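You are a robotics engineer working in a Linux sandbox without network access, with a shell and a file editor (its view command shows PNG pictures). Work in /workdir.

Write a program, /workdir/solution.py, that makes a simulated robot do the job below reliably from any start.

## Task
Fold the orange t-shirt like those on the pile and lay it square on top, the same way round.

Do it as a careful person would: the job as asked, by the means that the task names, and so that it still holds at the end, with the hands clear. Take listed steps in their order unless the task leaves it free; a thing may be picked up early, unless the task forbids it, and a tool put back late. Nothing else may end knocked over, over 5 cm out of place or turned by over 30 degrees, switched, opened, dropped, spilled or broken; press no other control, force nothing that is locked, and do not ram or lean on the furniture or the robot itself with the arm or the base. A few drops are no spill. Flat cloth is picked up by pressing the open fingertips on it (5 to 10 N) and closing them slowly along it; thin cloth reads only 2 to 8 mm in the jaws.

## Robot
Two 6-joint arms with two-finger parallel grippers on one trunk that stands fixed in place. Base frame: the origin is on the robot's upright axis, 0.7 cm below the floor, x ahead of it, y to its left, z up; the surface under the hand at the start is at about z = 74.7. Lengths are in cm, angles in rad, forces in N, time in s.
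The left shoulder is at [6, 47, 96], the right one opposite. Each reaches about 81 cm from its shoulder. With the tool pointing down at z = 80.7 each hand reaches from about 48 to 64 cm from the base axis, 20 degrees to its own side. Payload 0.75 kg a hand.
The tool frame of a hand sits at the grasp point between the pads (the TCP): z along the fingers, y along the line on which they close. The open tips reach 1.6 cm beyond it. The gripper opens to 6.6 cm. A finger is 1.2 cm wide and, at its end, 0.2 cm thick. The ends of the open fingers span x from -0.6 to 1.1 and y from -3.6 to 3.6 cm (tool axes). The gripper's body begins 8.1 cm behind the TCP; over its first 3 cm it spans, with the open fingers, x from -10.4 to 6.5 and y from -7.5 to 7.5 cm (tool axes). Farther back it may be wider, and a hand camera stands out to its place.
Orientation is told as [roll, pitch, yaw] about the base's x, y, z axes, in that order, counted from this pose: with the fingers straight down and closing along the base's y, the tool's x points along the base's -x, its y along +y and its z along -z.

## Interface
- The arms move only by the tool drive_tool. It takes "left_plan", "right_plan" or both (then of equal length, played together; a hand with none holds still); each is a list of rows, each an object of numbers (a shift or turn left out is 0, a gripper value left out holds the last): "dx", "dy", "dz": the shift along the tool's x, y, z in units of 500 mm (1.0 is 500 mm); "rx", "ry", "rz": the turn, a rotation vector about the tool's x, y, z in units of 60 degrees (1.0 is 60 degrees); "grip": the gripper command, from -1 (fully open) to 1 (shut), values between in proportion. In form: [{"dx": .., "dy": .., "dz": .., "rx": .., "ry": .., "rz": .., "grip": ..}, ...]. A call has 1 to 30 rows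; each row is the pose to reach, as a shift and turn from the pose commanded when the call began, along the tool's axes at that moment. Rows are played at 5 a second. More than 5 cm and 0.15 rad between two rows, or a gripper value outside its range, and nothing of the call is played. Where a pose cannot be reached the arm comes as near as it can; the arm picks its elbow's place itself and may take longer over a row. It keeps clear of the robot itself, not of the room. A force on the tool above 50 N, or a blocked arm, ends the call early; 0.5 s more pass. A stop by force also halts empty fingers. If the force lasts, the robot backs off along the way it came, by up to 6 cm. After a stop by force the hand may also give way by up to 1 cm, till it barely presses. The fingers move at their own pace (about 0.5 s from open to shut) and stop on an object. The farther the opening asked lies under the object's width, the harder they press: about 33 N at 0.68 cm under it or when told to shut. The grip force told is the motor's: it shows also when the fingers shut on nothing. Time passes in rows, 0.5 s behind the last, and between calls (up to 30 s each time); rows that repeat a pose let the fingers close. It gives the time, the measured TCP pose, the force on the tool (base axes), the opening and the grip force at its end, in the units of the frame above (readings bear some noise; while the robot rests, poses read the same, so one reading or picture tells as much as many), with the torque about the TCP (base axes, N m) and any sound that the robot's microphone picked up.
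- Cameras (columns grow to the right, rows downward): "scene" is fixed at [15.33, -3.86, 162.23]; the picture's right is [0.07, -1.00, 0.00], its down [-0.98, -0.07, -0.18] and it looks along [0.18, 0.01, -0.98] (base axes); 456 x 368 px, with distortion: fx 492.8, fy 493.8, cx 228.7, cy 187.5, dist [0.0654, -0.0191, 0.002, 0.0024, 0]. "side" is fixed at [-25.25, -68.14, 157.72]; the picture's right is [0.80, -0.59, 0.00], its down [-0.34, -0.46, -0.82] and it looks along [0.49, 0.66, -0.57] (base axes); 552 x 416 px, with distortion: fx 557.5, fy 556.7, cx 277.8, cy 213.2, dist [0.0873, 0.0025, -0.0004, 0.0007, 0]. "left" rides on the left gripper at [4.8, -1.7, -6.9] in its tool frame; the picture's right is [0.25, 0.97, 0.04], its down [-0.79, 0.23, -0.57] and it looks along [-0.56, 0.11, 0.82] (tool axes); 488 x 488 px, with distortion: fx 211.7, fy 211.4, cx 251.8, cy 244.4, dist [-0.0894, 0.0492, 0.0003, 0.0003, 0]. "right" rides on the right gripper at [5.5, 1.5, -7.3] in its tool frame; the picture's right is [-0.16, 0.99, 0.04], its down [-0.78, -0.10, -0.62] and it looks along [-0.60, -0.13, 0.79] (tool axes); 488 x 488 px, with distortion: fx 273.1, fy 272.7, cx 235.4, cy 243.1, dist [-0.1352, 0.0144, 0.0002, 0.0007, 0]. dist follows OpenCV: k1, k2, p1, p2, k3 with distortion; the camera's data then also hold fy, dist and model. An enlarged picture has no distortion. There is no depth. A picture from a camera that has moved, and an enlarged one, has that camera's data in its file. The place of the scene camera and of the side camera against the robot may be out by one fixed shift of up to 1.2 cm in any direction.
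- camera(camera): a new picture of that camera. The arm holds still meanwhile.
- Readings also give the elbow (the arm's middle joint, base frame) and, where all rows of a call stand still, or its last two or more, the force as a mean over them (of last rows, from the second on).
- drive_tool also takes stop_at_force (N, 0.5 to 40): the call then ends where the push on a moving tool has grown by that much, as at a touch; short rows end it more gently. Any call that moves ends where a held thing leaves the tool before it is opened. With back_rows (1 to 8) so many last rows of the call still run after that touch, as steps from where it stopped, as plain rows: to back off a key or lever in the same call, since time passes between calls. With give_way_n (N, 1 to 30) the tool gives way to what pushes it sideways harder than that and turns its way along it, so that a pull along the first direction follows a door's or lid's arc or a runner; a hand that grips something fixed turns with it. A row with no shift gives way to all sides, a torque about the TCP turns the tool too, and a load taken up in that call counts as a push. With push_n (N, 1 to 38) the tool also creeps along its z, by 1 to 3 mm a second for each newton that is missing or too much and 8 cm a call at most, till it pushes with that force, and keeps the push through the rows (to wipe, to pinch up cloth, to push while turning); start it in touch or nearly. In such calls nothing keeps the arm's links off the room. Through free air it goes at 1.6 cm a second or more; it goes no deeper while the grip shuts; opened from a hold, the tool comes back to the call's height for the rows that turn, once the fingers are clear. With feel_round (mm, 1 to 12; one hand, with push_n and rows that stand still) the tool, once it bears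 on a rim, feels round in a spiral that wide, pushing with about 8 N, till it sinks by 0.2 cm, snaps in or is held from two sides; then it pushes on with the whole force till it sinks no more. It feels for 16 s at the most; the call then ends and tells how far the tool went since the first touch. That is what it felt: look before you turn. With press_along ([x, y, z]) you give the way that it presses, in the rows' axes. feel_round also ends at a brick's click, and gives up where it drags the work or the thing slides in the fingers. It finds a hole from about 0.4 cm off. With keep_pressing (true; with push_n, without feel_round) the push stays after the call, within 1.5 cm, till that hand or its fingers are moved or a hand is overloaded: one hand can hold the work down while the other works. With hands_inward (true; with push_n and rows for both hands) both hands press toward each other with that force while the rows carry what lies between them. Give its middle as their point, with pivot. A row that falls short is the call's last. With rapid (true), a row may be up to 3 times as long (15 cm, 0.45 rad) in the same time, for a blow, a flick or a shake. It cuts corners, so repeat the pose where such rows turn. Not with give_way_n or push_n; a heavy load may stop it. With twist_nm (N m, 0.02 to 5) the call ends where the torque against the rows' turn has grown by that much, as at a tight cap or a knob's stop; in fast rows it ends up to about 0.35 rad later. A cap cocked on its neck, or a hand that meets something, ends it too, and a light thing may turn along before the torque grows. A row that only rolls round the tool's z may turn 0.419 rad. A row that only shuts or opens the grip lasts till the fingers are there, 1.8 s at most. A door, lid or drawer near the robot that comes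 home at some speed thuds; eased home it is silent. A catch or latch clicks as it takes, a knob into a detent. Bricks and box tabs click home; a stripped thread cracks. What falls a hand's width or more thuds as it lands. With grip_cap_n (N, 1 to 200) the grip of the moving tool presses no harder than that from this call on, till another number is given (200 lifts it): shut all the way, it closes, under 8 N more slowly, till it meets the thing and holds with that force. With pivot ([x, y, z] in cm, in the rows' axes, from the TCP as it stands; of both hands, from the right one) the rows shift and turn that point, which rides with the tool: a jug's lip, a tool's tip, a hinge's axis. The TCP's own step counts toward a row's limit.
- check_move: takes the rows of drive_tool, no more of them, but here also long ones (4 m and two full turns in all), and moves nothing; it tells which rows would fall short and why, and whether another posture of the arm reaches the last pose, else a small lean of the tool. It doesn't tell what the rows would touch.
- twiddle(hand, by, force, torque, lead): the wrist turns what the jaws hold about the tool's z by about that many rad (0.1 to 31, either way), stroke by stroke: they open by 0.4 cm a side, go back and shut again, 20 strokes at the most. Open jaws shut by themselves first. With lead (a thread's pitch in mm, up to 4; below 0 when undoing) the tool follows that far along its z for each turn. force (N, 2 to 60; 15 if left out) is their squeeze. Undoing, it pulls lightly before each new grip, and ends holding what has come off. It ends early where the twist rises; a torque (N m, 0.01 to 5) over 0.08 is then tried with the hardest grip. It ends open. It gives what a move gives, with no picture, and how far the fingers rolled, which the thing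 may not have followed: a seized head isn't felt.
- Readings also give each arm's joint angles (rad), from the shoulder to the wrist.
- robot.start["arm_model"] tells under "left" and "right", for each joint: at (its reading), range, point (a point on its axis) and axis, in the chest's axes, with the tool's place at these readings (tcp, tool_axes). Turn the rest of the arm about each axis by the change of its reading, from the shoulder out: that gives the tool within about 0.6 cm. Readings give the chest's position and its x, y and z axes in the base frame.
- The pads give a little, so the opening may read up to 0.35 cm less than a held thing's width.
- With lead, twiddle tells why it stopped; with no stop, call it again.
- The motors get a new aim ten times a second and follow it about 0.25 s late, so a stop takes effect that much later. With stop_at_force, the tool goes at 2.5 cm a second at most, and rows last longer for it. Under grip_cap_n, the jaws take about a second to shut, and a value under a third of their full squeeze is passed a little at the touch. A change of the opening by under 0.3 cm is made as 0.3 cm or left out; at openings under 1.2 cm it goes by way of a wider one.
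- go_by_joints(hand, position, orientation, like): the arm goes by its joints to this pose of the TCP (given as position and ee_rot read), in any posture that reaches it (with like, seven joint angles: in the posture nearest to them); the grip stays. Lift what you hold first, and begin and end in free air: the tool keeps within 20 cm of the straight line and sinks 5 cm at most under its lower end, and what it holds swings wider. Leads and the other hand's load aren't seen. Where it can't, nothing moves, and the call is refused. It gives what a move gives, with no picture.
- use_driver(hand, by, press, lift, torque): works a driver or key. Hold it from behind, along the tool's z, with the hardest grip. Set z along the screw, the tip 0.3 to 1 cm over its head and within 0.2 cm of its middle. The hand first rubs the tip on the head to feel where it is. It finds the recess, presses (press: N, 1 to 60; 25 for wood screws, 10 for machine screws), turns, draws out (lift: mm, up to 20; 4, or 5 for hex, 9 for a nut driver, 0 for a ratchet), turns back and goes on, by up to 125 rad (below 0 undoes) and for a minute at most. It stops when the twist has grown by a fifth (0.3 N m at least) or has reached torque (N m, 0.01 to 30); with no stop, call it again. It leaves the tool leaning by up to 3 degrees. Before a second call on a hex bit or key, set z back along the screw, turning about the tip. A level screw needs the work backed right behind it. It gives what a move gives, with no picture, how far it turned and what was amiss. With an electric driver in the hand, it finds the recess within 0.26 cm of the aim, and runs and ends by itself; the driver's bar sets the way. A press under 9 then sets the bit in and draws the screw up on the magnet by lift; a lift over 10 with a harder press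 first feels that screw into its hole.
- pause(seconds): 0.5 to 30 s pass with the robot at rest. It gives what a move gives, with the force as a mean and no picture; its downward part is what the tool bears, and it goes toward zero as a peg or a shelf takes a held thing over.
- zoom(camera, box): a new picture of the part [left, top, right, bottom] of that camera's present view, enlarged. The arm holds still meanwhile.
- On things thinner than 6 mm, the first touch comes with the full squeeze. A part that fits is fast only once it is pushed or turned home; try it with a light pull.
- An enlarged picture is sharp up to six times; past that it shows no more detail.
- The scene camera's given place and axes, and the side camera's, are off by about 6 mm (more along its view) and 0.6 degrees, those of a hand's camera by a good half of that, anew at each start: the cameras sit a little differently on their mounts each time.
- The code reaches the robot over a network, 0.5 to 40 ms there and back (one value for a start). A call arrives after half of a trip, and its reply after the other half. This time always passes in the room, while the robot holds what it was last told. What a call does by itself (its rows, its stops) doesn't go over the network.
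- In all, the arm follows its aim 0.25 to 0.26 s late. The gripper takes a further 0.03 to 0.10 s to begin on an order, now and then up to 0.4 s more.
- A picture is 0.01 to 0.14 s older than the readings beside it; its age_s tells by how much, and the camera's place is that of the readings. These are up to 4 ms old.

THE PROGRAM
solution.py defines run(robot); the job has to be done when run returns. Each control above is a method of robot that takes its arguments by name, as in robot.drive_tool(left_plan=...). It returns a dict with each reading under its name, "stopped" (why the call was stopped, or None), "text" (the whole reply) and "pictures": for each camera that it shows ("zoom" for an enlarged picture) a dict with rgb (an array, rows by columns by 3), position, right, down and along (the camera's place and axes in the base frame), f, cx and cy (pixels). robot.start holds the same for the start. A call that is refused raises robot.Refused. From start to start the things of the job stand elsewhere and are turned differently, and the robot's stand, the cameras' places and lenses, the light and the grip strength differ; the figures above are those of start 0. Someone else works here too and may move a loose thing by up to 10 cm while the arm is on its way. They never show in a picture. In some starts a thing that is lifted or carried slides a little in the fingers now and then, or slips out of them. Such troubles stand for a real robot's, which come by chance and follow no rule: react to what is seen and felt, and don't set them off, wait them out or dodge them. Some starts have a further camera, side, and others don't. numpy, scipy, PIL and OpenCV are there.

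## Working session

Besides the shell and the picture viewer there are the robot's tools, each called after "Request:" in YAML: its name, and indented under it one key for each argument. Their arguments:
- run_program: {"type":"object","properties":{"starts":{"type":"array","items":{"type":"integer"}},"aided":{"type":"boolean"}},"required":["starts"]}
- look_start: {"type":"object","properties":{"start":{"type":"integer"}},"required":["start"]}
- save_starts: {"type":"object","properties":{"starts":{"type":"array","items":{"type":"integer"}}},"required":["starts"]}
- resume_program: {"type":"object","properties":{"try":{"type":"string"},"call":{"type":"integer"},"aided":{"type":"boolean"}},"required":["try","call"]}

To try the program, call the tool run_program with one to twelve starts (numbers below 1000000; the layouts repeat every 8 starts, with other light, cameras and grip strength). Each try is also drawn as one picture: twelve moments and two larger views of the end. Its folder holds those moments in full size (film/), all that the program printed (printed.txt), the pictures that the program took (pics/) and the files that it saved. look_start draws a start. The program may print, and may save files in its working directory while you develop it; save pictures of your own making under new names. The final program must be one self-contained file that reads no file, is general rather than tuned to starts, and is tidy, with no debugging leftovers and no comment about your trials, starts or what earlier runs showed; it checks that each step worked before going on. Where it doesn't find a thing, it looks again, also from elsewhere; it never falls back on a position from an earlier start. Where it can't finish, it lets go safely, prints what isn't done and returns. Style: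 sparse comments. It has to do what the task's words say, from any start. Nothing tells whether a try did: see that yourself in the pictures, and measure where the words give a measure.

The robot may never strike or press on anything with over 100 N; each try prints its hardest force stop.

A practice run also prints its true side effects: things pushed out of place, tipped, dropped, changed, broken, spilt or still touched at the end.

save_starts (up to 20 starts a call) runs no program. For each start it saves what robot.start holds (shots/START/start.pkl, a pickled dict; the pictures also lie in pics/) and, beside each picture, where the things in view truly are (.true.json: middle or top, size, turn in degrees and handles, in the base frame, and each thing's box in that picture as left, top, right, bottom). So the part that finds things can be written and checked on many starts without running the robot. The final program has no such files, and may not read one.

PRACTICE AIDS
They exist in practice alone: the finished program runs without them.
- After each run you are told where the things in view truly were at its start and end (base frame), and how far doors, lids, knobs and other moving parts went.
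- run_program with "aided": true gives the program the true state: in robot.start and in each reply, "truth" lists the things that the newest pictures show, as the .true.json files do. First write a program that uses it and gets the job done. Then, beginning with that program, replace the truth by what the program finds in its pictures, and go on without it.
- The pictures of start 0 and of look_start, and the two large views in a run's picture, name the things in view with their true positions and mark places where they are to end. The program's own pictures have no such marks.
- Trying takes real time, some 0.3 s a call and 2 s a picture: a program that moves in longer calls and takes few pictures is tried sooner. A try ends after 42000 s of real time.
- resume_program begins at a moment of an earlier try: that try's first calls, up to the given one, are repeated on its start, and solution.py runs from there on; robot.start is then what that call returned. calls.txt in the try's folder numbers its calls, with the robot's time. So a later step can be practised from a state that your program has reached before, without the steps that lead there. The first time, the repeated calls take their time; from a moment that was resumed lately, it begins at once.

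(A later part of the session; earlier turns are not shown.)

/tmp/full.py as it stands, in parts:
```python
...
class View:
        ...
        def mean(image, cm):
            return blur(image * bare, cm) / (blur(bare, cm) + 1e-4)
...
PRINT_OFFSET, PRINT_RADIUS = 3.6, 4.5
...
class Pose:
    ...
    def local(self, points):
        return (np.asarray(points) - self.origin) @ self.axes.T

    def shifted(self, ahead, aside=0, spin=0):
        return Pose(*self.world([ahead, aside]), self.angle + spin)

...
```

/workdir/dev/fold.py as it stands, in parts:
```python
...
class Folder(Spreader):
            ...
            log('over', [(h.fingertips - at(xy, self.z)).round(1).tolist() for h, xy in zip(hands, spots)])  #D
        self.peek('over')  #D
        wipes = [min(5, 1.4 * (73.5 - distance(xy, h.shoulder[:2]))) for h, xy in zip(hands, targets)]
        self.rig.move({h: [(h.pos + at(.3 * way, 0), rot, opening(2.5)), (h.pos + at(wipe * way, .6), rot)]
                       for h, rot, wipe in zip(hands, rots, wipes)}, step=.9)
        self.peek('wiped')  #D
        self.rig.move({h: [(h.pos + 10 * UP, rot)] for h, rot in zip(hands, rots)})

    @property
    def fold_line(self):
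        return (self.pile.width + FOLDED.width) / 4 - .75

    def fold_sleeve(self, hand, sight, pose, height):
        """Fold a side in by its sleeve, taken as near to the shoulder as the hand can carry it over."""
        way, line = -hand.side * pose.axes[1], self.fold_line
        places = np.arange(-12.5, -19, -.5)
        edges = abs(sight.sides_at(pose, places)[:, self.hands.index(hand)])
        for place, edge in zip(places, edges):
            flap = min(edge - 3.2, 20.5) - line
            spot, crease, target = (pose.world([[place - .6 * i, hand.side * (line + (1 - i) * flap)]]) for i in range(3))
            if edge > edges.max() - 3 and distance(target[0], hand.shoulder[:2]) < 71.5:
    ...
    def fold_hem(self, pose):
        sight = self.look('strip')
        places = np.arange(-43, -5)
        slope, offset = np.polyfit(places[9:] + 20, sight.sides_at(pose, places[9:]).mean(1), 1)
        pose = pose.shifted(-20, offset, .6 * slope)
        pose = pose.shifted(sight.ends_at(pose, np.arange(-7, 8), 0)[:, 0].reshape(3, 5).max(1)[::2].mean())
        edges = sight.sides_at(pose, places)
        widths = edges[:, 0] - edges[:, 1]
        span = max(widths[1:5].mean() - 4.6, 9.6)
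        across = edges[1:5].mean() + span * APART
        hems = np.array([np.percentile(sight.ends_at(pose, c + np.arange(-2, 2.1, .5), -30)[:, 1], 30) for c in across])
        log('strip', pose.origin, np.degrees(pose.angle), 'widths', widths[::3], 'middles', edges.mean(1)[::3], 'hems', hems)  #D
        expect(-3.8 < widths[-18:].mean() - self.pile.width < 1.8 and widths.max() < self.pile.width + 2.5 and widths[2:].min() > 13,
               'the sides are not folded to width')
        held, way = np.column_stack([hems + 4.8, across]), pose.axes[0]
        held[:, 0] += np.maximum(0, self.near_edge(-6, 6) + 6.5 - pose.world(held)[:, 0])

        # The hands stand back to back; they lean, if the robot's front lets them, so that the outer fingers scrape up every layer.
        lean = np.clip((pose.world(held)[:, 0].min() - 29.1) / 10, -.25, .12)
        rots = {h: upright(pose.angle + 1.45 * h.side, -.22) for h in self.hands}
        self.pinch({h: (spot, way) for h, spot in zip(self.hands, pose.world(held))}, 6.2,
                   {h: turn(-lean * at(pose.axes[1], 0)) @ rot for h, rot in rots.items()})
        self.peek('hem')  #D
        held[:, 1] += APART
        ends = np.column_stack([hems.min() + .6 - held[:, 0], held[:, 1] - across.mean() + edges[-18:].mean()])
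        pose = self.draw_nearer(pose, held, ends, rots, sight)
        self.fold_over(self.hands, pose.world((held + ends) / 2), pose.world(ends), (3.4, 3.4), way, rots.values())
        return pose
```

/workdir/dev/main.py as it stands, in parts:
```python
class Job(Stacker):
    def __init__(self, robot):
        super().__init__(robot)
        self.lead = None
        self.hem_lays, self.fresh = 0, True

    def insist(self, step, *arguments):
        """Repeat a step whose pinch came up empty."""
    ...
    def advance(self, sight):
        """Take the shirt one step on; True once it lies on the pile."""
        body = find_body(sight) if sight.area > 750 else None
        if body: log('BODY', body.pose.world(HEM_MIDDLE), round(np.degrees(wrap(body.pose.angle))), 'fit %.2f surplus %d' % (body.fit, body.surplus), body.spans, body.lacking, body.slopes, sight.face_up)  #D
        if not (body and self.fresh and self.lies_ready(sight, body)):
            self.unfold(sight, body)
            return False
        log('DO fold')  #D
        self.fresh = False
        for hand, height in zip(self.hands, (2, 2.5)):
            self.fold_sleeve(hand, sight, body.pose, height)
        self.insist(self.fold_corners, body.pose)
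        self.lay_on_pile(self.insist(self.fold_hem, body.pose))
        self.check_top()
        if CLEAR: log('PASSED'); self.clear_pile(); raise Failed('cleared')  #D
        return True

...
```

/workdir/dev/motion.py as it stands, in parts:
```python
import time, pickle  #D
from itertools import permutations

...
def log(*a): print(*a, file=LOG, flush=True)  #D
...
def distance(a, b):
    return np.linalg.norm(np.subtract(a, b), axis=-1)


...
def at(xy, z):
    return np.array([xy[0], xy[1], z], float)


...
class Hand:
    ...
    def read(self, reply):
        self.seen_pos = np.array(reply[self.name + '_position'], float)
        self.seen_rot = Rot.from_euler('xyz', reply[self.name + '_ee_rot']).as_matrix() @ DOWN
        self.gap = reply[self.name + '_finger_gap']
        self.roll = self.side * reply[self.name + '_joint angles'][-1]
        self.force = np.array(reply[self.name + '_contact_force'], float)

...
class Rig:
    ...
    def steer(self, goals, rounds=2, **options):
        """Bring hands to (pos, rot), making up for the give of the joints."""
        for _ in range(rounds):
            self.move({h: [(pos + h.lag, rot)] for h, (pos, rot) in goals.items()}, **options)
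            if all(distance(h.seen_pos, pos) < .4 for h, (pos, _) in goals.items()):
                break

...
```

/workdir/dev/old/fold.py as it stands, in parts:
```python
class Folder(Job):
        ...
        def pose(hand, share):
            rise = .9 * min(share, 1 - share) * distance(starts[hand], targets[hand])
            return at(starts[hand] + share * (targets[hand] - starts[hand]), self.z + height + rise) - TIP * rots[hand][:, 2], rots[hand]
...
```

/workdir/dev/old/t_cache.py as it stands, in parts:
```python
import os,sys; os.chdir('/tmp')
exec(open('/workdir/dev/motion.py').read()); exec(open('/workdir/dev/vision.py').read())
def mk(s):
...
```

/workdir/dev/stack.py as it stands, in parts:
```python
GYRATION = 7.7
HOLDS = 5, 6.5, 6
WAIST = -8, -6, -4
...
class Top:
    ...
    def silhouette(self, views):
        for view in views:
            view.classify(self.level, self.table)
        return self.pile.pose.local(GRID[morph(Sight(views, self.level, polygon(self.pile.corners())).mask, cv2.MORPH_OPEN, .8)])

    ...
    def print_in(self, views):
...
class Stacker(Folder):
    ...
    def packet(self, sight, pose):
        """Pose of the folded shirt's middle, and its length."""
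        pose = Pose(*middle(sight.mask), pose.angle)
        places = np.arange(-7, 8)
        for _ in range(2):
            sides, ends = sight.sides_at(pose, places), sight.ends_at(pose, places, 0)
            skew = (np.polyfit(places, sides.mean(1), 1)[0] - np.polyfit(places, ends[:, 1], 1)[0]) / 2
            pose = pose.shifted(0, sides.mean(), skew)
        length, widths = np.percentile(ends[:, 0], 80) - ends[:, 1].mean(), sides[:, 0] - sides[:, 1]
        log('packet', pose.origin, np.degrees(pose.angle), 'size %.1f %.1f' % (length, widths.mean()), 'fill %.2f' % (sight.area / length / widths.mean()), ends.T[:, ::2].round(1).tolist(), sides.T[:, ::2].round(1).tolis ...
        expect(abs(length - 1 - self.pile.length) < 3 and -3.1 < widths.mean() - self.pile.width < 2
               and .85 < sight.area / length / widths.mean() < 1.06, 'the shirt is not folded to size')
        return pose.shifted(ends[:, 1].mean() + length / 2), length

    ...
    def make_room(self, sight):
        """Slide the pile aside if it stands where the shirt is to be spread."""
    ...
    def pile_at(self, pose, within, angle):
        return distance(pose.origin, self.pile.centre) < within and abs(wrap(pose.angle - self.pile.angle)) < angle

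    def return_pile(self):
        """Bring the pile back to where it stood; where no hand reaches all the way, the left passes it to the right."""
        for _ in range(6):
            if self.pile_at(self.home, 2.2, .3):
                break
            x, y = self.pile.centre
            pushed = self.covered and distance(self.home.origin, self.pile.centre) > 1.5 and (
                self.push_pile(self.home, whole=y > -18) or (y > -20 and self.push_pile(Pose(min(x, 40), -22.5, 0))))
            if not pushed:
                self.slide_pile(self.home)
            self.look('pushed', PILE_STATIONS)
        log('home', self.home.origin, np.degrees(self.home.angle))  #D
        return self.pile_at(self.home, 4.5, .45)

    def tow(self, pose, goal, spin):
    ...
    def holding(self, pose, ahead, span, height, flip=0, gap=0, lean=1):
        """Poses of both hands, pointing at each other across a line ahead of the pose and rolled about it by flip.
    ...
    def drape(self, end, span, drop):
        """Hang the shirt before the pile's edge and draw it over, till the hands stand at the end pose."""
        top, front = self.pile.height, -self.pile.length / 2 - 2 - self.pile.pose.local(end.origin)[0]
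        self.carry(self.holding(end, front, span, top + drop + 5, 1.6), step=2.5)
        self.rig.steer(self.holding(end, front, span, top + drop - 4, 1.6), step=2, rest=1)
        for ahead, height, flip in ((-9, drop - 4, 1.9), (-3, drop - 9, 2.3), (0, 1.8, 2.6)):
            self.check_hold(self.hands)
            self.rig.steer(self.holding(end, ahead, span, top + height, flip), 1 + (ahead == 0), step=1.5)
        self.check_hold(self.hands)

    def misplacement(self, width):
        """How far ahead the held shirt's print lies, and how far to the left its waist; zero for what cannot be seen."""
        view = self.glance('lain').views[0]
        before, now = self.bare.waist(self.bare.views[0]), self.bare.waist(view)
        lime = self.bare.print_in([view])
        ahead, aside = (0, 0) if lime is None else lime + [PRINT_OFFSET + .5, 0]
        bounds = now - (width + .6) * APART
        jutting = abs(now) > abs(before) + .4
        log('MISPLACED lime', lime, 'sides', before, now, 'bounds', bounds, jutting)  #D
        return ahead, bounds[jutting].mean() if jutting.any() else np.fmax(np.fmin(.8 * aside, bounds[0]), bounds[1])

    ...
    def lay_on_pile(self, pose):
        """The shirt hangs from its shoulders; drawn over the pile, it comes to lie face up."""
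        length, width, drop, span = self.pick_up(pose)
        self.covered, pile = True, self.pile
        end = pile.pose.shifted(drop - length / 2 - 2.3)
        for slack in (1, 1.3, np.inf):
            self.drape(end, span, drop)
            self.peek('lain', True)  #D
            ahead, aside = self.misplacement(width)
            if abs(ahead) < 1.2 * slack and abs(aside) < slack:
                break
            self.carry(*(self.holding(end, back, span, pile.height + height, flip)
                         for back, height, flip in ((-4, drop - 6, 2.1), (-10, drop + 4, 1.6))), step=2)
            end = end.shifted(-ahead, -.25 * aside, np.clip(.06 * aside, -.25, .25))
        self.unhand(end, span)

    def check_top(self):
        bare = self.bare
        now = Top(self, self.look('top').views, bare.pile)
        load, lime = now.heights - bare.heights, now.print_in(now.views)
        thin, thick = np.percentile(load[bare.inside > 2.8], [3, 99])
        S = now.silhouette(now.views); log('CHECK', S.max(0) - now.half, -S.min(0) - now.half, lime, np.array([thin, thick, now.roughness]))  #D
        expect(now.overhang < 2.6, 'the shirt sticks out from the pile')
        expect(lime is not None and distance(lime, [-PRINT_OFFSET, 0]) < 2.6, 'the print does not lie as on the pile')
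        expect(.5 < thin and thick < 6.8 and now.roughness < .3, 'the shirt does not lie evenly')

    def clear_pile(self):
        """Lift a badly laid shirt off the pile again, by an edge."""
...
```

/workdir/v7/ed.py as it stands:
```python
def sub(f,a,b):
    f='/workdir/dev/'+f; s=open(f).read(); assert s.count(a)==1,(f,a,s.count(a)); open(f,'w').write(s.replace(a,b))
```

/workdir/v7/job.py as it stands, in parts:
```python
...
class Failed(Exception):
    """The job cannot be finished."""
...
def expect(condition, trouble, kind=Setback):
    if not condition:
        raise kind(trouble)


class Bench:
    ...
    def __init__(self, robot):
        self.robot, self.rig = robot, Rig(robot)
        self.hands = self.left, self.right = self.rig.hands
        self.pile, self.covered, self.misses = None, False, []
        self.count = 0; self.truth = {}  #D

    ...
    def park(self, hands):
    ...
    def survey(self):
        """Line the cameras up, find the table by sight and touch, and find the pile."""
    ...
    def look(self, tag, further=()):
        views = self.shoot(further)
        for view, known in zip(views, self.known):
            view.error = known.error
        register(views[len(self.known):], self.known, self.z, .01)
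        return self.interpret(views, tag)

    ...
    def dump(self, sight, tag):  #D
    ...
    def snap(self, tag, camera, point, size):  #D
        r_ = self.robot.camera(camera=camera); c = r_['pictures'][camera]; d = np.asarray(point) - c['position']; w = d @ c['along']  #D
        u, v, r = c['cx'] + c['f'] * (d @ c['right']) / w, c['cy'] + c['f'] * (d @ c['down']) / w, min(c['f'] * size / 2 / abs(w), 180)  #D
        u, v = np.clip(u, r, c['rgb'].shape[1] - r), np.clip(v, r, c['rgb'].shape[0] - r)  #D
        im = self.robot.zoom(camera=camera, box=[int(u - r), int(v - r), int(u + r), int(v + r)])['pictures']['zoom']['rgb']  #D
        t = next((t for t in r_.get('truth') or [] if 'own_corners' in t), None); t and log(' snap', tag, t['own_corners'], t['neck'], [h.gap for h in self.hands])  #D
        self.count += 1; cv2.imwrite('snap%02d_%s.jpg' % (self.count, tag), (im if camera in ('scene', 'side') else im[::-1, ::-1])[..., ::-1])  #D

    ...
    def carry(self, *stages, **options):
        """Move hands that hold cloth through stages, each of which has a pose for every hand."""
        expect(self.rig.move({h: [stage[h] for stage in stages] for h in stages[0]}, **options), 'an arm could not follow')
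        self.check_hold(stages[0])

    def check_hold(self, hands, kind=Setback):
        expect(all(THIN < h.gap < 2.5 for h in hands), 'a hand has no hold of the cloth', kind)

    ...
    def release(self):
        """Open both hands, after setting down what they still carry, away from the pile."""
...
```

```bash
cd /workdir/dev; cp -r /workdir/dev /workdir/v8 2>/dev/null; cat > /tmp/e1.py <<'E'
from ed import sub
sub('stack.py',"HOLDS = 5, 6.5, 6","HOLDS = 5.5, 7, 6.2")
sub('stack.py',"-3.1 < widths.mean() - self.pile.width < 2\n","-3.1 < widths.mean() - self.pile.width < 2.7\n")
sub('stack.py',"""        top, front = self.pile.height, -self.pile.length / 2 - 2 - self.pile.pose.local(end.origin)[0]
        self.carry(self.holding(end, front, span, top + drop + 5, 1.6), step=2.5)
        self.rig.steer(self.holding(end, front, span, top + drop - 4, 1.6), step=2, rest=1)
        for ahead, height, flip in ((-9, drop - 4, 1.9), (-3, drop - 9, 2.3), (0, 1.8, 2.6)):
            self.check_hold(self.hands)
            self.rig.steer(self.holding(end, ahead, span, top + height, flip), 1 + (ahead == 0), step=1.5)
        self.check_hold(self.hands)
""","""        top, front = self.pile.height, -self.pile.length / 2 - 2 - self.pile.pose.local(end.origin)[0]
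        self.carry(self.holding(end, front, span, top + drop + 5, 1.6), step=2.5)
        self.rig.steer(self.holding(end, front, span, top + drop - 4, 1.6), step=2, rest=1)
        for ahead, height, flip in ((-9, drop - 4, 1.9), (-3, drop - 9, 2.3), (0, 1.8, 2.6)):
            self.check_hold(self.hands)
            self.rig.steer(self.holding(end, ahead, span, top + height, flip), 1 + (ahead == 0), step=1.5)

        # With no strain left in the arms, neither jerks the shirt aside when the other lets go.
        self.carry({h: (at(h.seen_pos, h.pos[2]), None) for h in self.hands})
""")
sub('stack.py',"""        end = pile.pose.shifted(drop - length / 2 - 2.3)
""","""        self.carry(self.holding(pile.pose, -pile.length / 2 - 2, span, pile.height + drop + 5, 1.6), step=2.5)
        span = distance(*(h.lower_tip for h in self.hands))
        log('span', span)  #D
        end = pile.pose.shifted(drop - length / 2 - 2, .2, -.04)
""")
sub('stack.py',"lime + [PRINT_OFFSET + .5, 0]","lime + [PRINT_OFFSET + .7, 0]")
sub('stack.py',"""    @property
    def overhang(self):
        return np.max(abs(self.silhouette(self.views)) - self.half, initial=0)

""","")
sub('stack.py',"""        load, lime = now.heights - bare.heights, now.print_in(now.views)
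""","""        cloth, load, lime = now.silhouette(now.views), now.heights - bare.heights, now.print_in(now.views)
""")
sub('stack.py',"S = now.silhouette(now.views); log('CHECK'","S = cloth; log('CHECK'")
sub('stack.py',"""        expect(now.overhang < 2.6, 'the shirt sticks out from the pile')
        expect(lime is not None and distance(lime, [-PRINT_OFFSET, 0]) < 2.6, 'the print does not lie as on the pile')
""","""        expect(lime is not None and distance(lime, [-PRINT_OFFSET, 0]) < 2.5, 'the print does not lie as on the pile')
        expect(np.all(abs(cloth) < now.half + 2.5), 'the shirt sticks out from the pile')
        expect(np.all(cloth[:, 0] < lime[0] + PRINT_OFFSET + now.half[0] + 2.2), 'the hem sticks out beyond the collar')
""")
sub('fold.py',"hems.min() + .6 - held","hems.min() - .1 - held")
sub('stack.py',"""        log('home', self.home.origin, np.degrees(self.home.angle))  #D
        return self.pile_at(self.home, 4.5, .45)
""","""        log('home', self.home.origin, np.degrees(self.home.angle))  #D
        expect(self.pile_at(self.home, 4.5, .45), 'the pile is not back in its place', Failed)
""")
s=open('main.py').read()
i=s.index("        if CLEAR:")
s=s[:i]+'''        log('PASSED')  #D
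        return True

    def fold_onto_pile(self):
        sight = self.survey()
        for _ in range(STEPS):
            try:
                if self.advance(self.make_room(sight)):
                    return
            except (Setback, self.robot.Refused) as trouble:
                log('SETBACK', trouble)  #D
                self.release()
                self.lead = None
                if self.covered:
                    expect(time.monotonic() < self.deadline, trouble, Failed)
                    self.clear_pile()
            if time.monotonic() > self.deadline + TIME_FOR_A_TRY:
                break
            sight = self.look('open')
        raise Failed('the shirt is not folded')

    def attempt(self, step):
        try:
            step()
        except (Failed, Setback, self.robot.Refused) as trouble:
            print('Not done:', trouble)
            log('FAILED', trouble)  #D
            self.release()
        except Exception: import traceback; log(traceback.format_exc()); print(traceback.format_exc()[-150:])  #D


def run(robot):
    job = Job(robot)
    job.attempt(job.fold_onto_pile)
    if job.home:
        job.attempt(job.return_pile)
    job.park(job.hands)
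    log('DONE'); job.pile and job.snap('end', 'scene', at(job.pile.centre, job.z + 7), 34)  #D
    pickle.dump(TRACK, open('track.pkl', 'wb')); log('real', time.time() - T0)  #D
TIME_FOR_RETRIES, TIME_FOR_A_TRY = 3000, 2200  #D
'''
s="STEPS = 60\nTIME_FOR_RETRIES, TIME_FOR_A_TRY = 22000, 7000\n\n\n"+s
s=s.replace("""        self.hem_lays, self.fresh = 0, True
""","""        self.hem_lays, self.fresh = 0, True
        self.deadline = time.monotonic() + TIME_FOR_RETRIES
""")
open('main.py','w').write(s)
sub('motion.py',"import time, pickle  #D\n","import pickle  #D\nimport time\n")
sub('job.py',"self.pile, self.covered, self.misses = None, False, []","self.pile, self.home, self.covered, self.misses = None, None, False, []")
E
PYTHONPATH=. python3 /tmp/e1.py; ./build.sh motion vision scene shirt job unfold fold stack main; cat t_full.py summ.sh; timeout 560 python3 t_full.py 1 | tail -5; grep -vE "^  [lr] t" /tmp/mock/log.txt | tail -20 | cut -c1-200
```

```text
1734 ../solution.py
import sys; sys.path.insert(0,'/workdir/dev')
from mock import *
ns=load(); J=ns['Job']
H=ns['HALF']; F=np.vstack([H,H[::-1]*[1,-1]])
A=F.copy(); A[:,1]=A[:,1].clip(None,9.5); B=A.copy(); B[:,1]=B[:,1].clip(-9.5); P=B.copy(); P[:,0]=P[:,0].clip(-22.6); T=F.copy(); T[:,0]=T[:,0].clip(None,-14)
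D=np.vstack([H[:7],[[-14,-26.3]],H[2::-1]*[1,-1]])
PILES=list(zip([(49.4,-36.4),(48.4,-26.4),(41.8,-33.2),(47,-44.6),(38.6,-38),(53.8,-19.7),(50.9,-34.5),(42.7,-45.1)], [24,-36,41,-83,48,-2,18,33]))
def state(poly):
    m.shapes=[(np.array(poly,float),ORANGE)] if poly is not None else []; m.tee=dict(name='orange t-shirt',top_z=76,corners=[[0,0,0]],own_corners=[],neck=[49,39,0],lies_open=.5)
def after(name,then):
    f=getattr(J,name)
    def g(self,*a,**k):
        r=f(self,*a,**k); then(self,*a); return r
    setattr(J,name,g)
after('trail',lambda s,h,*a: state(np.array([[40,-6],[48,6],[46,24],[34,24],[33,6]])*[1,h.side]))
def taut(s):
    m.n+=1; state(place((D-D[6])*[1,-1],[28.5,-26],.65) if m.n==1 else place(T,[14.5,0],np.pi))
after('lay_taut',taut)
def hem(s):
    m.k+=1; state(place(F,[73,m.y],m.a))
    if m.k==1: m.shapes.append((np.array([[58+4*np.cos(a),4*np.sin(a)] for a in np.arange(0,6.2,.3)]),(160,200,80)))
after('lay_by_hem',hem)
f0=J.look
def lk(self,tag,*a):
    m.tag=tag
    if tag=='across': state([[27,-5],[57,-5],[56,25],[28,25]])
    return f0(self,tag,*a)
J.look=lk
S=np.array([[0,9.5],[-20,9.5],[-44,17],[-46.6,10]]); S=np.vstack([S,S[::-1]*[1,-1]])
after('fold_sleeve',lambda s,*a: state(place(S,[73,m.y],m.a)))
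after('fold_corners',lambda s,*a: state(place(B,[73,m.y],m.a)))
after('fold_hem',lambda s,*a: state(place(P,[60,m.y],m.a)))
def sl(self,hand,p,*a):
    if hand.side<0: a,b=p; m.pile=(b.origin-2*ns['unit'](b.origin-a.origin),b.angle)
def tw(self,p,g,spin): b=ns['Pose'](*g,p.angle+.8*spin); state(place(P,b.world([11.3,0]),b.angle))
after('tow',tw)
after('slide',sl)
def mp(self,w):
    f1(self,w); m.j+=1; return (2,2*(k%3-1)) if m.j==1 else (0,0)
f1=J.misplacement; J.misplacement=mp
after('lay_on_pile',lambda s,*a: (state(None),setattr(m,'load',2 if m.again else 9),setattr(m,'again',1)))
ns['relief']=lambda *a: np.zeros((240,240))+5+m.load
def rel(s):
    if m.load==9 and s.count>m.c0+0 and 'clear' in m.tag: m.load=0; state(place(F,[73,m.y],m.a))
after('release',rel)
after('push_pile',lambda s,*a: setattr(m,'pile',(s.pile.centre*1.,s.pile.angle)))
for k in map(int,sys.argv[1]):
    print('layout',k); m=Mock(); m.n=m.k=m.j=m.load=m.c0=0; m.again=k!=2; m.y=2*(k%3-1); m.a=.04*(k%3-1); m.pile=np.array(PILES[k][0]),np.radians(PILES[k][1]); state([[40,0],[56,2],[58,18],[42,20]]); ns['run'](m)
#!/bin/bash
for k in $(ls -d /workdir/runs/$1*); do echo $(basename $k | sed 's/.*start//'): $(awk '/^LOOK/{if ($3=="open"||$3=="survey") printf "%s ", $5; else if ($3!="trail" && $3!="face" && $3!="drawn") printf "%s ", $3} /^DO /{printf "%s ", ($2=="loosen")?"L":($2=="lay_taut")?"C":($2=="open_out")?"H":$2} /^SETBACK|^MISSED|^FAILED|^DONE|Error/{printf "[%s] ", $0} /^real/{printf "%.0fmin", $2/60}' $k/log.txt); done
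layout 1
 snap left [] [49, 39, 0] [3.0, 0.6]
 snap left [] [49, 39, 0] [3.0, 0.6]
 snap left [] [49, 39, 0] [3.0, 0.6]
 snap left [] [49, 39, 0] [0.6, 3.0]
 snap left [] [49, 39, 0] [0.6, 3.0]
 snap left [] [49, 39, 0] [0.6, 3.0]
follow 0.9747729566094854 21.44960854108628 19.252751623050774 5.733566846747867
LOOK 39 top area 0 [] [49, 39, 0] 0.5 real 90
 slabs []
CHECK [-0.94 -0.68] [-0.04 -1.95] [-4.36  0.42] [2. 2. 0.]
PASSED
push [ 39.84 -15.51] 0 to [ 48.39 -26.38] -36 fingers [-7.64  8.23] -65 11 right 11
follow 0.9639278557114228 21.36187817696264 19.202570893526357 5.74041667196821
pile [ 48.34 -26.35] -36 [21.48 19.3   5.65]
LOOK 40 pushed area 0 [] [49, 39, 0] 0.5 real 101
 slabs []
home [ 48.39 -26.38] -36.013951621871286
DONE
 snap end [] [49, 39, 0] [6.6, 6.6]
real 101.8205795288086
```

Request:
run_program:
  starts: [132,133,134,135,136,137,138,139,140,141,142,143]
  aided: true

```text
start 132: the program ran to its end; ended at 580 s after 566 calls; force stops 0; side effects: none; picture: runs/054_start132/film.png
truly, at the start (base frame, cm): orange t-shirt middle [45.6, -8.2, 76.7], its own corners (two of the hem, then the upper outer ends) [[37.5, -8.2, 74.1], [39.8, -16.2, 74.3], [44.6, -17.0, 74.0], [40.2, 1.5, 74.0]], the middle of its top edge [56.5, -9.6, 75.2], 20% lying open; folded orange t-shirt middle [38.6, -38.0, 78.9]; folded orange t-shirt middle [39.0, -38.4, 76.8]; folded orange t-shirt middle [38.9, -37.6, 74.9]
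truly, at the end (base frame, cm): orange t-shirt middle [35.5, -0.3, 75.2], its own corners (two of the hem, then the upper outer ends) [[41.7, 17.1, 74.1], [29.5, 22.9, 76.8], [47.3, -3.7, 74.8], [34.2, -19.7, 74.0]], the middle of its top edge [31.2, -20.6, 75.7], 36% lying open; folded orange t-shirt middle [39.2, -37.3, 78.3]; folded orange t-shirt middle [39.7, -37.6, 76.4]; folded orange t-shirt middle [39.8, -36.5, 74.7]
Not done: the shirt is not folded

start 133: the program ran to its end; ended at 578 s after 565 calls; force stops 0; side effects: none; picture: runs/054_start133/film.png
truly, at the start (base frame, cm): orange t-shirt middle [46.9, 9.9, 76.9], its own corners (two of the hem, then the upper outer ends) [[41.6, 13.6, 74.0], [47.7, 13.1, 75.9], [52.3, 3.9, 73.9], [41.3, 17.0, 73.9]], the middle of its top edge [58.8, 10.7, 74.0], 20% lying open; folded orange t-shirt middle [53.8, -19.8, 78.7]; folded orange t-shirt middle [53.7, -20.4, 76.7]; folded orange t-shirt middle [54.3, -19.7, 74.8]
truly, at the end (base frame, cm): orange t-shirt middle [53.9, -19.3, 80.5], its own corners (two of the hem, then the upper outer ends) [[65.1, -17.2, 81.3], [66.0, -24.4, 80.9], [51.1, -18.3, 80.0], [54.0, -14.1, 79.6]], the middle of its top edge [64.4, -18.8, 81.5], 26% lying open

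start 134: the program ran to its end; ended at 871 s after 824 calls; force stops 0; side effects: none; picture: runs/054_start134/film.png
truly, at the start (base frame, cm): orange t-shirt middle [45.7, 2.9, 76.5], its own corners (two of the hem, then the upper outer ends) [[43.1, -0.5, 74.3], [47.3, -4.7, 78.2], [45.1, -8.5, 73.4], [38.2, 10.2, 73.4]], the middle of its top edge [55.0, 0.5, 74.3], 17% lying open; folded orange t-shirt middle [50.9, -34.5, 78.2]
truly, at the end (base frame, cm): orange t-shirt middle [47.9, -35.7, 79.7], its own corners (two of the hem, then the upper outer ends) [[55.9, -32.6, 79.6], [56.2, -34.3, 80.3], [51.8, -40.0, 78.9], [46.1, -32.6, 78.1]], the middle of its top edge [59.3, -32.2, 79.7], 24% lying open; folded orange t-shirt middle [49.9, -34.9, 77.6]; folded orange t-shirt middle [50.2, -35.1, 75.7]; folded orange t-shirt middle [50.8, -34.2, 74.1]

start 135: the program ran to its end; ended at 513 s after 458 calls; force stops 0; side effects: none; picture: runs/054_start135/film.png
truly, at the start (base frame, cm): orange t-shirt middle [39.3, 1.6, 76.5], its own corners (two of the hem, then the upper outer ends) [[33.2, 1.2, 73.3], [40.7, -3.5, 73.6], [42.7, -4.0, 73.3], [35.6, 7.8, 73.3]], the middle of its top edge [49.4, -0.1, 73.3], 17% lying open; folded orange t-shirt middle [42.7, -45.1, 78.1]; folded orange t-shirt middle [42.9, -45.6, 76.1]; folded orange t-shirt middle [43.0, -44.8, 74.1]
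truly, at the end (base frame, cm): orange t-shirt middle [51.3, -0.3, 73.7], its own corners (two of the hem, then the upper outer ends) [[25.2, -14.7, 73.6], [28.0, 17.4, 73.8], [61.8, 14.0, 73.3], [57.0, -19.5, 73.3]], the middle of its top edge [73.4, -1.5, 73.3], 87% lying open; folded orange t-shirt middle [42.7, -45.1, 78.1]; folded orange t-shirt middle [42.9, -45.6, 76.1]; folded orange t-shirt middle [43.0, -44.8, 74.1]
Not done: the shirt is not folded

start 136: the program ran to its end; ended at 623 s after 586 calls; force stops 0; side effects: none; picture: runs/054_start136/film.png
truly, at the start (base frame, cm): orange t-shirt middle [36.0, -4.8, 77.7], its own corners (two of the hem, then the upper outer ends) [[29.8, -14.2, 75.1], [33.1, -11.2, 75.5], [38.4, -14.7, 74.8], [31.3, 5.5, 74.8]], the middle of its top edge [42.5, -12.8, 74.9], 20% lying open; folded orange t-shirt middle [49.4, -36.4, 79.6]; folded orange t-shirt middle [49.6, -36.9, 77.6]; folded orange t-shirt middle [49.8, -36.1, 75.7]
truly, at the end (base frame, cm): orange t-shirt middle [48.3, -36.7, 81.3], its own corners (two of the hem, then the upper outer ends) [[57.1, -32.5, 81.6], [59.9, -37.1, 82.1], [48.8, -31.8, 81.7], [42.4, -32.4, 80.6]], the middle of its top edge [59.9, -34.2, 81.8], 27% lying open; folded orange t-shirt middle [48.9, -36.5, 79.0]; folded orange t-shirt middle [49.4, -36.7, 77.2]; folded orange t-shirt middle [49.9, -35.9, 75.5]

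start 137: the program ran to its end; ended at 581 s after 561 calls; force stops 0; side effects: none; picture: runs/054_start137/film.png
truly, at the start (base frame, cm): orange t-shirt middle [43.9, 1.9, 77.3], its own corners (two of the hem, then the upper outer ends) [[42.5, -13.1, 75.9], [45.7, -8.1, 75.0], [44.4, -4.9, 74.8], [36.4, 12.9, 74.8]], the middle of its top edge [54.6, 3.9, 75.9], 23% lying open; folded orange t-shirt middle [48.4, -26.4, 79.7]; folded orange t-shirt middle [48.0, -26.9, 77.6]; folded orange t-shirt middle [48.8, -26.6, 75.7]
truly, at the end (base frame, cm): orange t-shirt middle [45.5, -25.9, 81.2], its own corners (two of the hem, then the upper outer ends) [[57.0, -28.0, 82.0], [54.2, -37.5, 82.4], [39.0, -22.9, 81.7], [46.1, -24.5, 80.0]], the middle of its top edge [55.7, -30.8, 82.1], 26% lying open; folded orange t-shirt middle [47.4, -27.1, 79.0]; folded orange t-shirt middle [47.3, -27.3, 77.2]; folded orange t-shirt middle [48.2, -27.0, 75.5]
Not done: the shirt does not lie evenly

start 138: the program ran to its end; ended at 744 s after 710 calls; force stops 0; side effects: none; picture: runs/054_start138/film.png
truly, at the start (base frame, cm): orange t-shirt middle [48.5, 8.8, 76.8], its own corners (two of the hem, then the upper outer ends) [[40.3, 12.6, 73.9], [44.9, 7.4, 73.8], [47.3, 2.6, 73.8], [38.9, 19.5, 73.8]], the middle of its top edge [59.2, 7.5, 75.0], 19% lying open; folded orange t-shirt middle [41.8, -33.2, 78.6]; folded orange t-shirt middle [42.1, -33.7, 76.6]; folded orange t-shirt middle [42.1, -32.9, 74.7]
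truly, at the end (base frame, cm): orange t-shirt middle [39.5, -34.2, 80.0], its own corners (two of the hem, then the upper outer ends) [[46.2, -25.0, 80.1], [49.9, -29.2, 80.1], [42.4, -37.3, 79.0], [32.9, -32.6, 80.1]], the middle of its top edge [48.5, -27.8, 80.5], 26% lying open; folded orange t-shirt middle [41.8, -33.3, 78.0]; folded orange t-shirt middle [42.3, -33.4, 76.2]; folded orange t-shirt middle [42.3, -32.7, 74.5]
Not done: the shirt sticks out from the pile

start 139: the program ran to its end; ended at 601 s after 539 calls; force stops 0; side effects: none; picture: runs/054_start139/film.png
truly, at the start (base frame, cm): orange t-shirt middle [43.2, -4.4, 77.4], its own corners (two of the hem, then the upper outer ends) [[35.9, -6.6, 74.2], [41.8, -4.7, 75.2], [45.5, -12.7, 74.1], [37.5, 5.4, 74.1]], the middle of its top edge [54.5, -9.6, 74.7], 17% lying open; folded orange t-shirt middle [47.0, -44.6, 78.9]; folded orange t-shirt middle [46.4, -44.7, 76.9]; folded orange t-shirt middle [47.1, -45.1, 74.9]
truly, at the end (base frame, cm): orange t-shirt middle [46.1, -42.8, 80.6], its own corners (two of the hem, then the upper outer ends) [[49.0, -55.2, 80.9], [42.9, -54.2, 81.1], [42.7, -42.6, 79.6], [48.4, -36.4, 80.7]], the middle of its top edge [44.3, -52.5, 82.4], 25% lying open; folded orange t-shirt middle [46.2, -44.4, 78.3]; folded orange t-shirt middle [45.6, -45.0, 76.5]; folded orange t-shirt middle [46.3, -45.8, 74.8]
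Not done: the hem sticks out beyond the collar

start 140: the program ran to its end; ended at 528 s after 512 calls; force stops 0; side effects: none; picture: runs/054_start140/film.png
truly, at the start (base frame, cm): orange t-shirt middle [45.6, -8.2, 76.7], its own corners (two of the hem, then the upper outer ends) [[37.5, -8.3, 74.1], [39.8, -16.2, 74.3], [44.5, -17.0, 74.0], [40.2, 1.5, 74.0]], the middle of its top edge [56.4, -9.7, 75.2], 20% lying open; folded orange t-shirt middle [38.6, -38.0, 78.9]; folded orange t-shirt middle [39.0, -38.4, 76.8]; folded orange t-shirt middle [38.9, -37.6, 74.9]
truly, at the end (base frame, cm): orange t-shirt middle [36.3, -39.1, 80.5], its own corners (two of the hem, then the upper outer ends) [[36.6, -29.8, 80.3], [49.5, -37.8, 80.4], [32.6, -39.2, 80.1], [29.3, -40.5, 80.6]], the middle of its top edge [43.2, -29.2, 80.1], 27% lying open; folded orange t-shirt middle [36.6, -37.8, 78.2]; folded orange t-shirt middle [37.1, -37.7, 76.4]; folded orange t-shirt middle [37.0, -36.8, 74.7]

start 141: the program ran to its end; ended at 604 s after 588 calls; force stops 0; side effects: none; picture: runs/054_start141/film.png
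truly, at the start (base frame, cm): orange t-shirt middle [46.9, 9.9, 76.9], its own corners (two of the hem, then the upper outer ends) [[41.6, 13.6, 74.0], [47.7, 13.1, 75.9], [52.3, 3.9, 73.9], [41.3, 17.0, 73.9]], the middle of its top edge [58.8, 10.7, 74.0], 20% lying open; folded orange t-shirt middle [53.8, -19.8, 78.7]; folded orange t-shirt middle [53.7, -20.4, 76.7]; folded orange t-shirt middle [54.3, -19.7, 74.8]
truly, at the end (base frame, cm): orange t-shirt middle [38.6, -0.9, 74.7], its own corners (two of the hem, then the upper outer ends) [[24.4, 25.6, 75.4], [45.5, 1.9, 74.7], [41.1, -21.8, 75.2], [56.6, 12.4, 75.5]], the middle of its top edge [52.8, -10.5, 74.4], 54% lying open
Not done: the shirt is not folded

start 142: the program ran to its end; ended at 631 s after 600 calls; force stops 0; side effects: none; picture: runs/054_start142/film.png
truly, at the start (base frame, cm): orange t-shirt middle [45.7, 2.9, 76.5], its own corners (two of the hem, then the upper outer ends) [[43.1, -0.5, 74.3], [47.3, -4.7, 78.2], [45.1, -8.5, 73.4], [38.2, 10.2, 73.4]], the middle of its top edge [55.0, 0.5, 74.3], 17% lying open; folded orange t-shirt middle [50.9, -34.5, 78.2]; folded orange t-shirt middle [51.0, -35.1, 76.2]; folded orange t-shirt middle [51.3, -34.3, 74.2]
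truly, at the end (base frame, cm): orange t-shirt middle [47.8, -36.4, 80.1], its own corners (two of the hem, then the upper outer ends) [[53.0, -32.4, 78.3], [58.0, -38.8, 79.6], [46.3, -34.4, 79.4], [42.3, -35.5, 80.1]], the middle of its top edge [60.7, -34.4, 80.1], 26% lying open; folded orange t-shirt middle [50.4, -35.6, 77.6]; folded orange t-shirt middle [50.9, -35.9, 75.7]; folded orange t-shirt middle [51.5, -35.1, 74.1]

start 143: the program ran to its end; ended at 631 s after 588 calls; force stops 0; side effects: none; picture: runs/054_start143/film.png
truly, at the start (base frame, cm): orange t-shirt middle [39.3, 1.6, 76.5], its own corners (two of the hem, then the upper outer ends) [[33.2, 1.2, 73.3], [40.7, -3.4, 73.6], [42.7, -4.0, 73.3], [35.6, 7.8, 73.3]], the middle of its top edge [49.4, 0.0, 73.3], 17% lying open; folded orange t-shirt middle [42.7, -45.1, 78.1]; folded orange t-shirt middle [43.0, -45.6, 76.1]; folded orange t-shirt middle [43.1, -44.8, 74.1]
truly, at the end (base frame, cm): orange t-shirt middle [40.2, -45.9, 80.0], its own corners (two of the hem, then the upper outer ends) [[48.0, -34.4, 79.1], [54.0, -43.7, 79.8], [36.4, -48.8, 79.8], [41.4, -44.1, 78.9]], the middle of its top edge [47.5, -39.3, 82.2], 26% lying open; folded orange t-shirt middle [41.7, -44.6, 77.7]; folded orange t-shirt middle [42.0, -45.7, 75.8]; folded orange t-shirt middle [42.0, -45.5, 74.0]
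Not done: the hem sticks out beyond the collar
```

```bash
cd /workdir/dev; ./summ.sh 054; for f in ../runs/054_*/log.txt; do echo == $f; grep -E "CHECK|MISPLACED|SETBACK|^span [0-9.]*$" $f | cut -c1-220; done; timeout 500 python3 t_st2.py 054 | grep cover
```

```text
132: 324 room L 421 L 1059 C 1339 H 1634 fold half strip packet packet packet [SETBACK an arm could not follow] 311 room L 447 L [FAILED the shirt is not folded] pushed [DONE] 97min
133: 306 room L 573 L 1219 H across 1720 fold half strip packet packet packet lain lain lain top pushed [DONE] 119min
134: 278 room L 468 L 1036 C 1215 H across 1603 H 1505 L 943 L 1231 H 1611 H 1598 fold half strip packet packet packet [MISSED] packet lain lain top pushed [DONE] 143min
135: 269 L 534 L 1327 H across 1733 fold half strip [SETBACK the sides are not folded to width] 936 L 639 L 1230 C 1275 H across [FAILED the shirt is not folded] [DONE] 92min
136: 306 room L 705 L 1099 C 1251 H across 1666 fold half strip packet packet packet lain top pushed pushed [DONE] 113min
137: 370 room L 640 L 1187 C 1259 H across 1717 fold half strip packet packet packet lain lain top [SETBACK the shirt does not lie evenly] [FAILED the shirt does not lie evenly] pushed [DONE] 113min
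138: 334 room L 560 L 970 L 1192 C 1258 H 1636 H across 1685 fold half strip packet packet packet lain lain lain top [SETBACK the shirt sticks out from the pile] [FAILED the shirt sticks out from the pile] pushed pushed [DONE] 131min
139: 268 L 493 L 1039 L 1220 H across 1677 fold half strip packet packet packet lain top [SETBACK the hem sticks out beyond the collar] [FAILED the hem sticks out beyond the collar] pushed [DONE] 112min
140: 328 room L 516 L 1174 H 1747 fold half strip packet packet packet lain top pushed pushed [DONE] 95min
141: 311 room L 569 L 1177 H 1779 H across 1633 H 1723 fold half strip packet packet [SETBACK the shirt is not folded to size] 540 room L 452 L [FAILED the shirt is not folded] pushed [DONE] 99min
142: 268 room L 539 L 890 L 1240 H 1705 fold half strip packet packet packet [MISSED] packet lain lain top pushed [DONE] 120min
143: 265 L 607 L 906 C 1156 H 1729 H across 1700 fold half strip packet packet packet lain top [SETBACK the hem sticks out beyond the collar] [FAILED the hem sticks out beyond the collar] pushed pushed [DONE] 114min
== ../runs/054_start132/log.txt
SETBACK an arm could not follow
== ../runs/054_start133/log.txt
span 12.33316692252828
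MISPLACED lime [-5.85 -0.26] sides [ 9.99 -9.  ] [10.12   nan] bounds [-0.43   nan] [False False]
MISPLACED lime [-2.02  0.11] sides [ 9.99 -9.  ] [9.99  nan] bounds [-0.56   nan] [False False]
MISPLACED lime [-4.17  0.78] sides [ 9.99 -9.  ] [10.72   nan] bounds [0.17  nan] [ True False]
CHECK [1.01 0.59] [0.05 1.05] [-3.84  0.67] [1.95 6.3  0.24]
== ../runs/054_start134/log.txt
span 10.392378659319176
MISPLACED lime [-8.36  1.36] sides [ 9.55 -8.78] [10.96 -9.24] bounds [0.74 0.97] [ True  True]
MISPLACED lime [-4.54  0.03] sides [ 9.55 -8.78] [  9.89 -11.05] bounds [-0.33 -0.84] [False  True]
CHECK [-0.06 -0.29] [1.21 1.61] [-4.54  0.04] [2.1  4.5  0.18]
== ../runs/054_start135/log.txt
SETBACK the sides are not folded to width
== ../runs/054_start136/log.txt
span 14.07462325112344
MISPLACED lime [-5.19 -1.27] sides [ 9.06 -9.06] [ 10.25 -10.73] bounds [-0.28 -0.2 ] [ True  True]
CHECK [0.18 1.43] [0.7  1.74] [-3.65 -1.15] [2.55 4.5  0.21]
== ../runs/054_start137/log.txt
span 12.111164678816504
MISPLACED lime [-5.54 -0.56] sides [10.9  -8.21] [ 10.97 -10.03] bounds [ 1.38 -0.45] [False  True]
MISPLACED lime [-4.28 -0.3 ] sides [10.9  -8.21] [10.97 -9.76] bounds [ 1.38 -0.18] [False  True]
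CHECK [0.45 0.5 ] [2.13 0.79] [-4.07 -0.35] [1.65 5.1  0.48]
SETBACK the shirt does not lie evenly
== ../runs/054_start138/log.txt
span 12.417514740854823
MISPLACED lime [-4.25  0.96] sides [10.93 -8.11] [13.74   nan] bounds [3.22  nan] [ True False]
MISPLACED lime [-4.1  -1.23] sides [10.93 -8.11] [8.93  nan] bounds [-1.59   nan] [False False]
MISPLACED lime [-4.8  -0.07] sides [10.93 -8.11] [12.26   nan] bounds [1.75  nan] [ True False]
CHECK [-0.74  2.8 ] [1.21 0.85] [-4.87 -0.1 ] [2.1  4.2  0.23]
SETBACK the shirt sticks out from the pile
== ../runs/054_start139/log.txt
span 11.306249040759432
MISPLACED lime [-5.09  0.3 ] sides [10.15 -8.96] [11.02 -9.1 ] bounds [0.94 0.98] [ True False]
CHECK [0.97 0.57] [0.79 0.31] [-5.27  0.44] [2.1  4.65 0.25]
SETBACK the hem sticks out beyond the collar
== ../runs/054_start140/log.txt
span 13.23258385824773
MISPLACED lime [-4.44 -1.62] sides [ 9.46 -9.03] [ 10.41 -11.71] bounds [-0.38 -0.93] [ True  True]
CHECK [0.39 1.84] [0.25 2.35] [-4.16 -1.56] [2.4 5.4 0.2]
== ../runs/054_start141/log.txt
SETBACK the shirt is not folded to size
== ../runs/054_start142/log.txt
span 12.28812534157686
MISPLACED lime [-5.95  0.27] sides [10.01 -8.35] [ 11.34 -10.69] bounds [ 0.67 -0.02] [ True  True]
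MISPLACED lime [-4.55 -0.12] sides [10.01 -8.35] [ 10.87 -10.96] bounds [ 0.2  -0.29] [ True  True]
CHECK [-0.31  0.81] [1.17 1.38] [-4.16 -0.31] [1.8  6.   0.25]
== ../runs/054_start143/log.txt
span 12.606569068757938
MISPLACED lime [-5.44 -0.21] sides [ 9.65 -9.17] [9.59  nan] bounds [-0.65   nan] [False False]
CHECK [0.93 0.33] [1.34 1.74] [-4.97 -0.12] [2.1  7.2  0.39]
SETBACK the hem sticks out beyond the collar
054_start133/look41_top.pkl cover 1.00 thick [1.8  2.25 3.45 4.5  6.3 ] bare [-1.57 -0.67  0.83]
054_start134/look58_top.pkl cover 1.00 thick [1.95 2.4  3.   4.05 4.5 ] bare [-1.19 -0.44  0.91]
054_start136/look34_top.pkl cover 1.00 thick [2.55 2.85 3.6  4.2  4.5 ] bare [-1.57 -0.82  0.53]
054_start137/look38_top.pkl cover 1.00 thick [1.5  1.8  3.   4.5  5.25] bare [-1.51 -0.61  0.74]
054_start138/look45_top.pkl cover 1.00 thick [1.95 2.25 3.   3.6  4.2 ] bare [-0.59  0.16  1.21]
054_start139/look34_top.pkl cover 1.00 thick [2.1  2.25 3.15 4.35 4.65] bare [-1.17 -0.12  1.23]
054_start140/look31_top.pkl cover 1.00 thick [2.25 2.85 3.45 4.8  5.4 ] bare [-1.35 -0.75  0.45]
054_start142/look44_top.pkl cover 1.00 thick [1.8  2.1  3.15 5.55 6.  ] bare [-1.26 -0.66  0.54]
054_start143/look34_top.pkl cover 0.99 thick [2.1  2.4  3.3  4.35 8.1 ] bare [-1.47 -0.57  1.23]
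```

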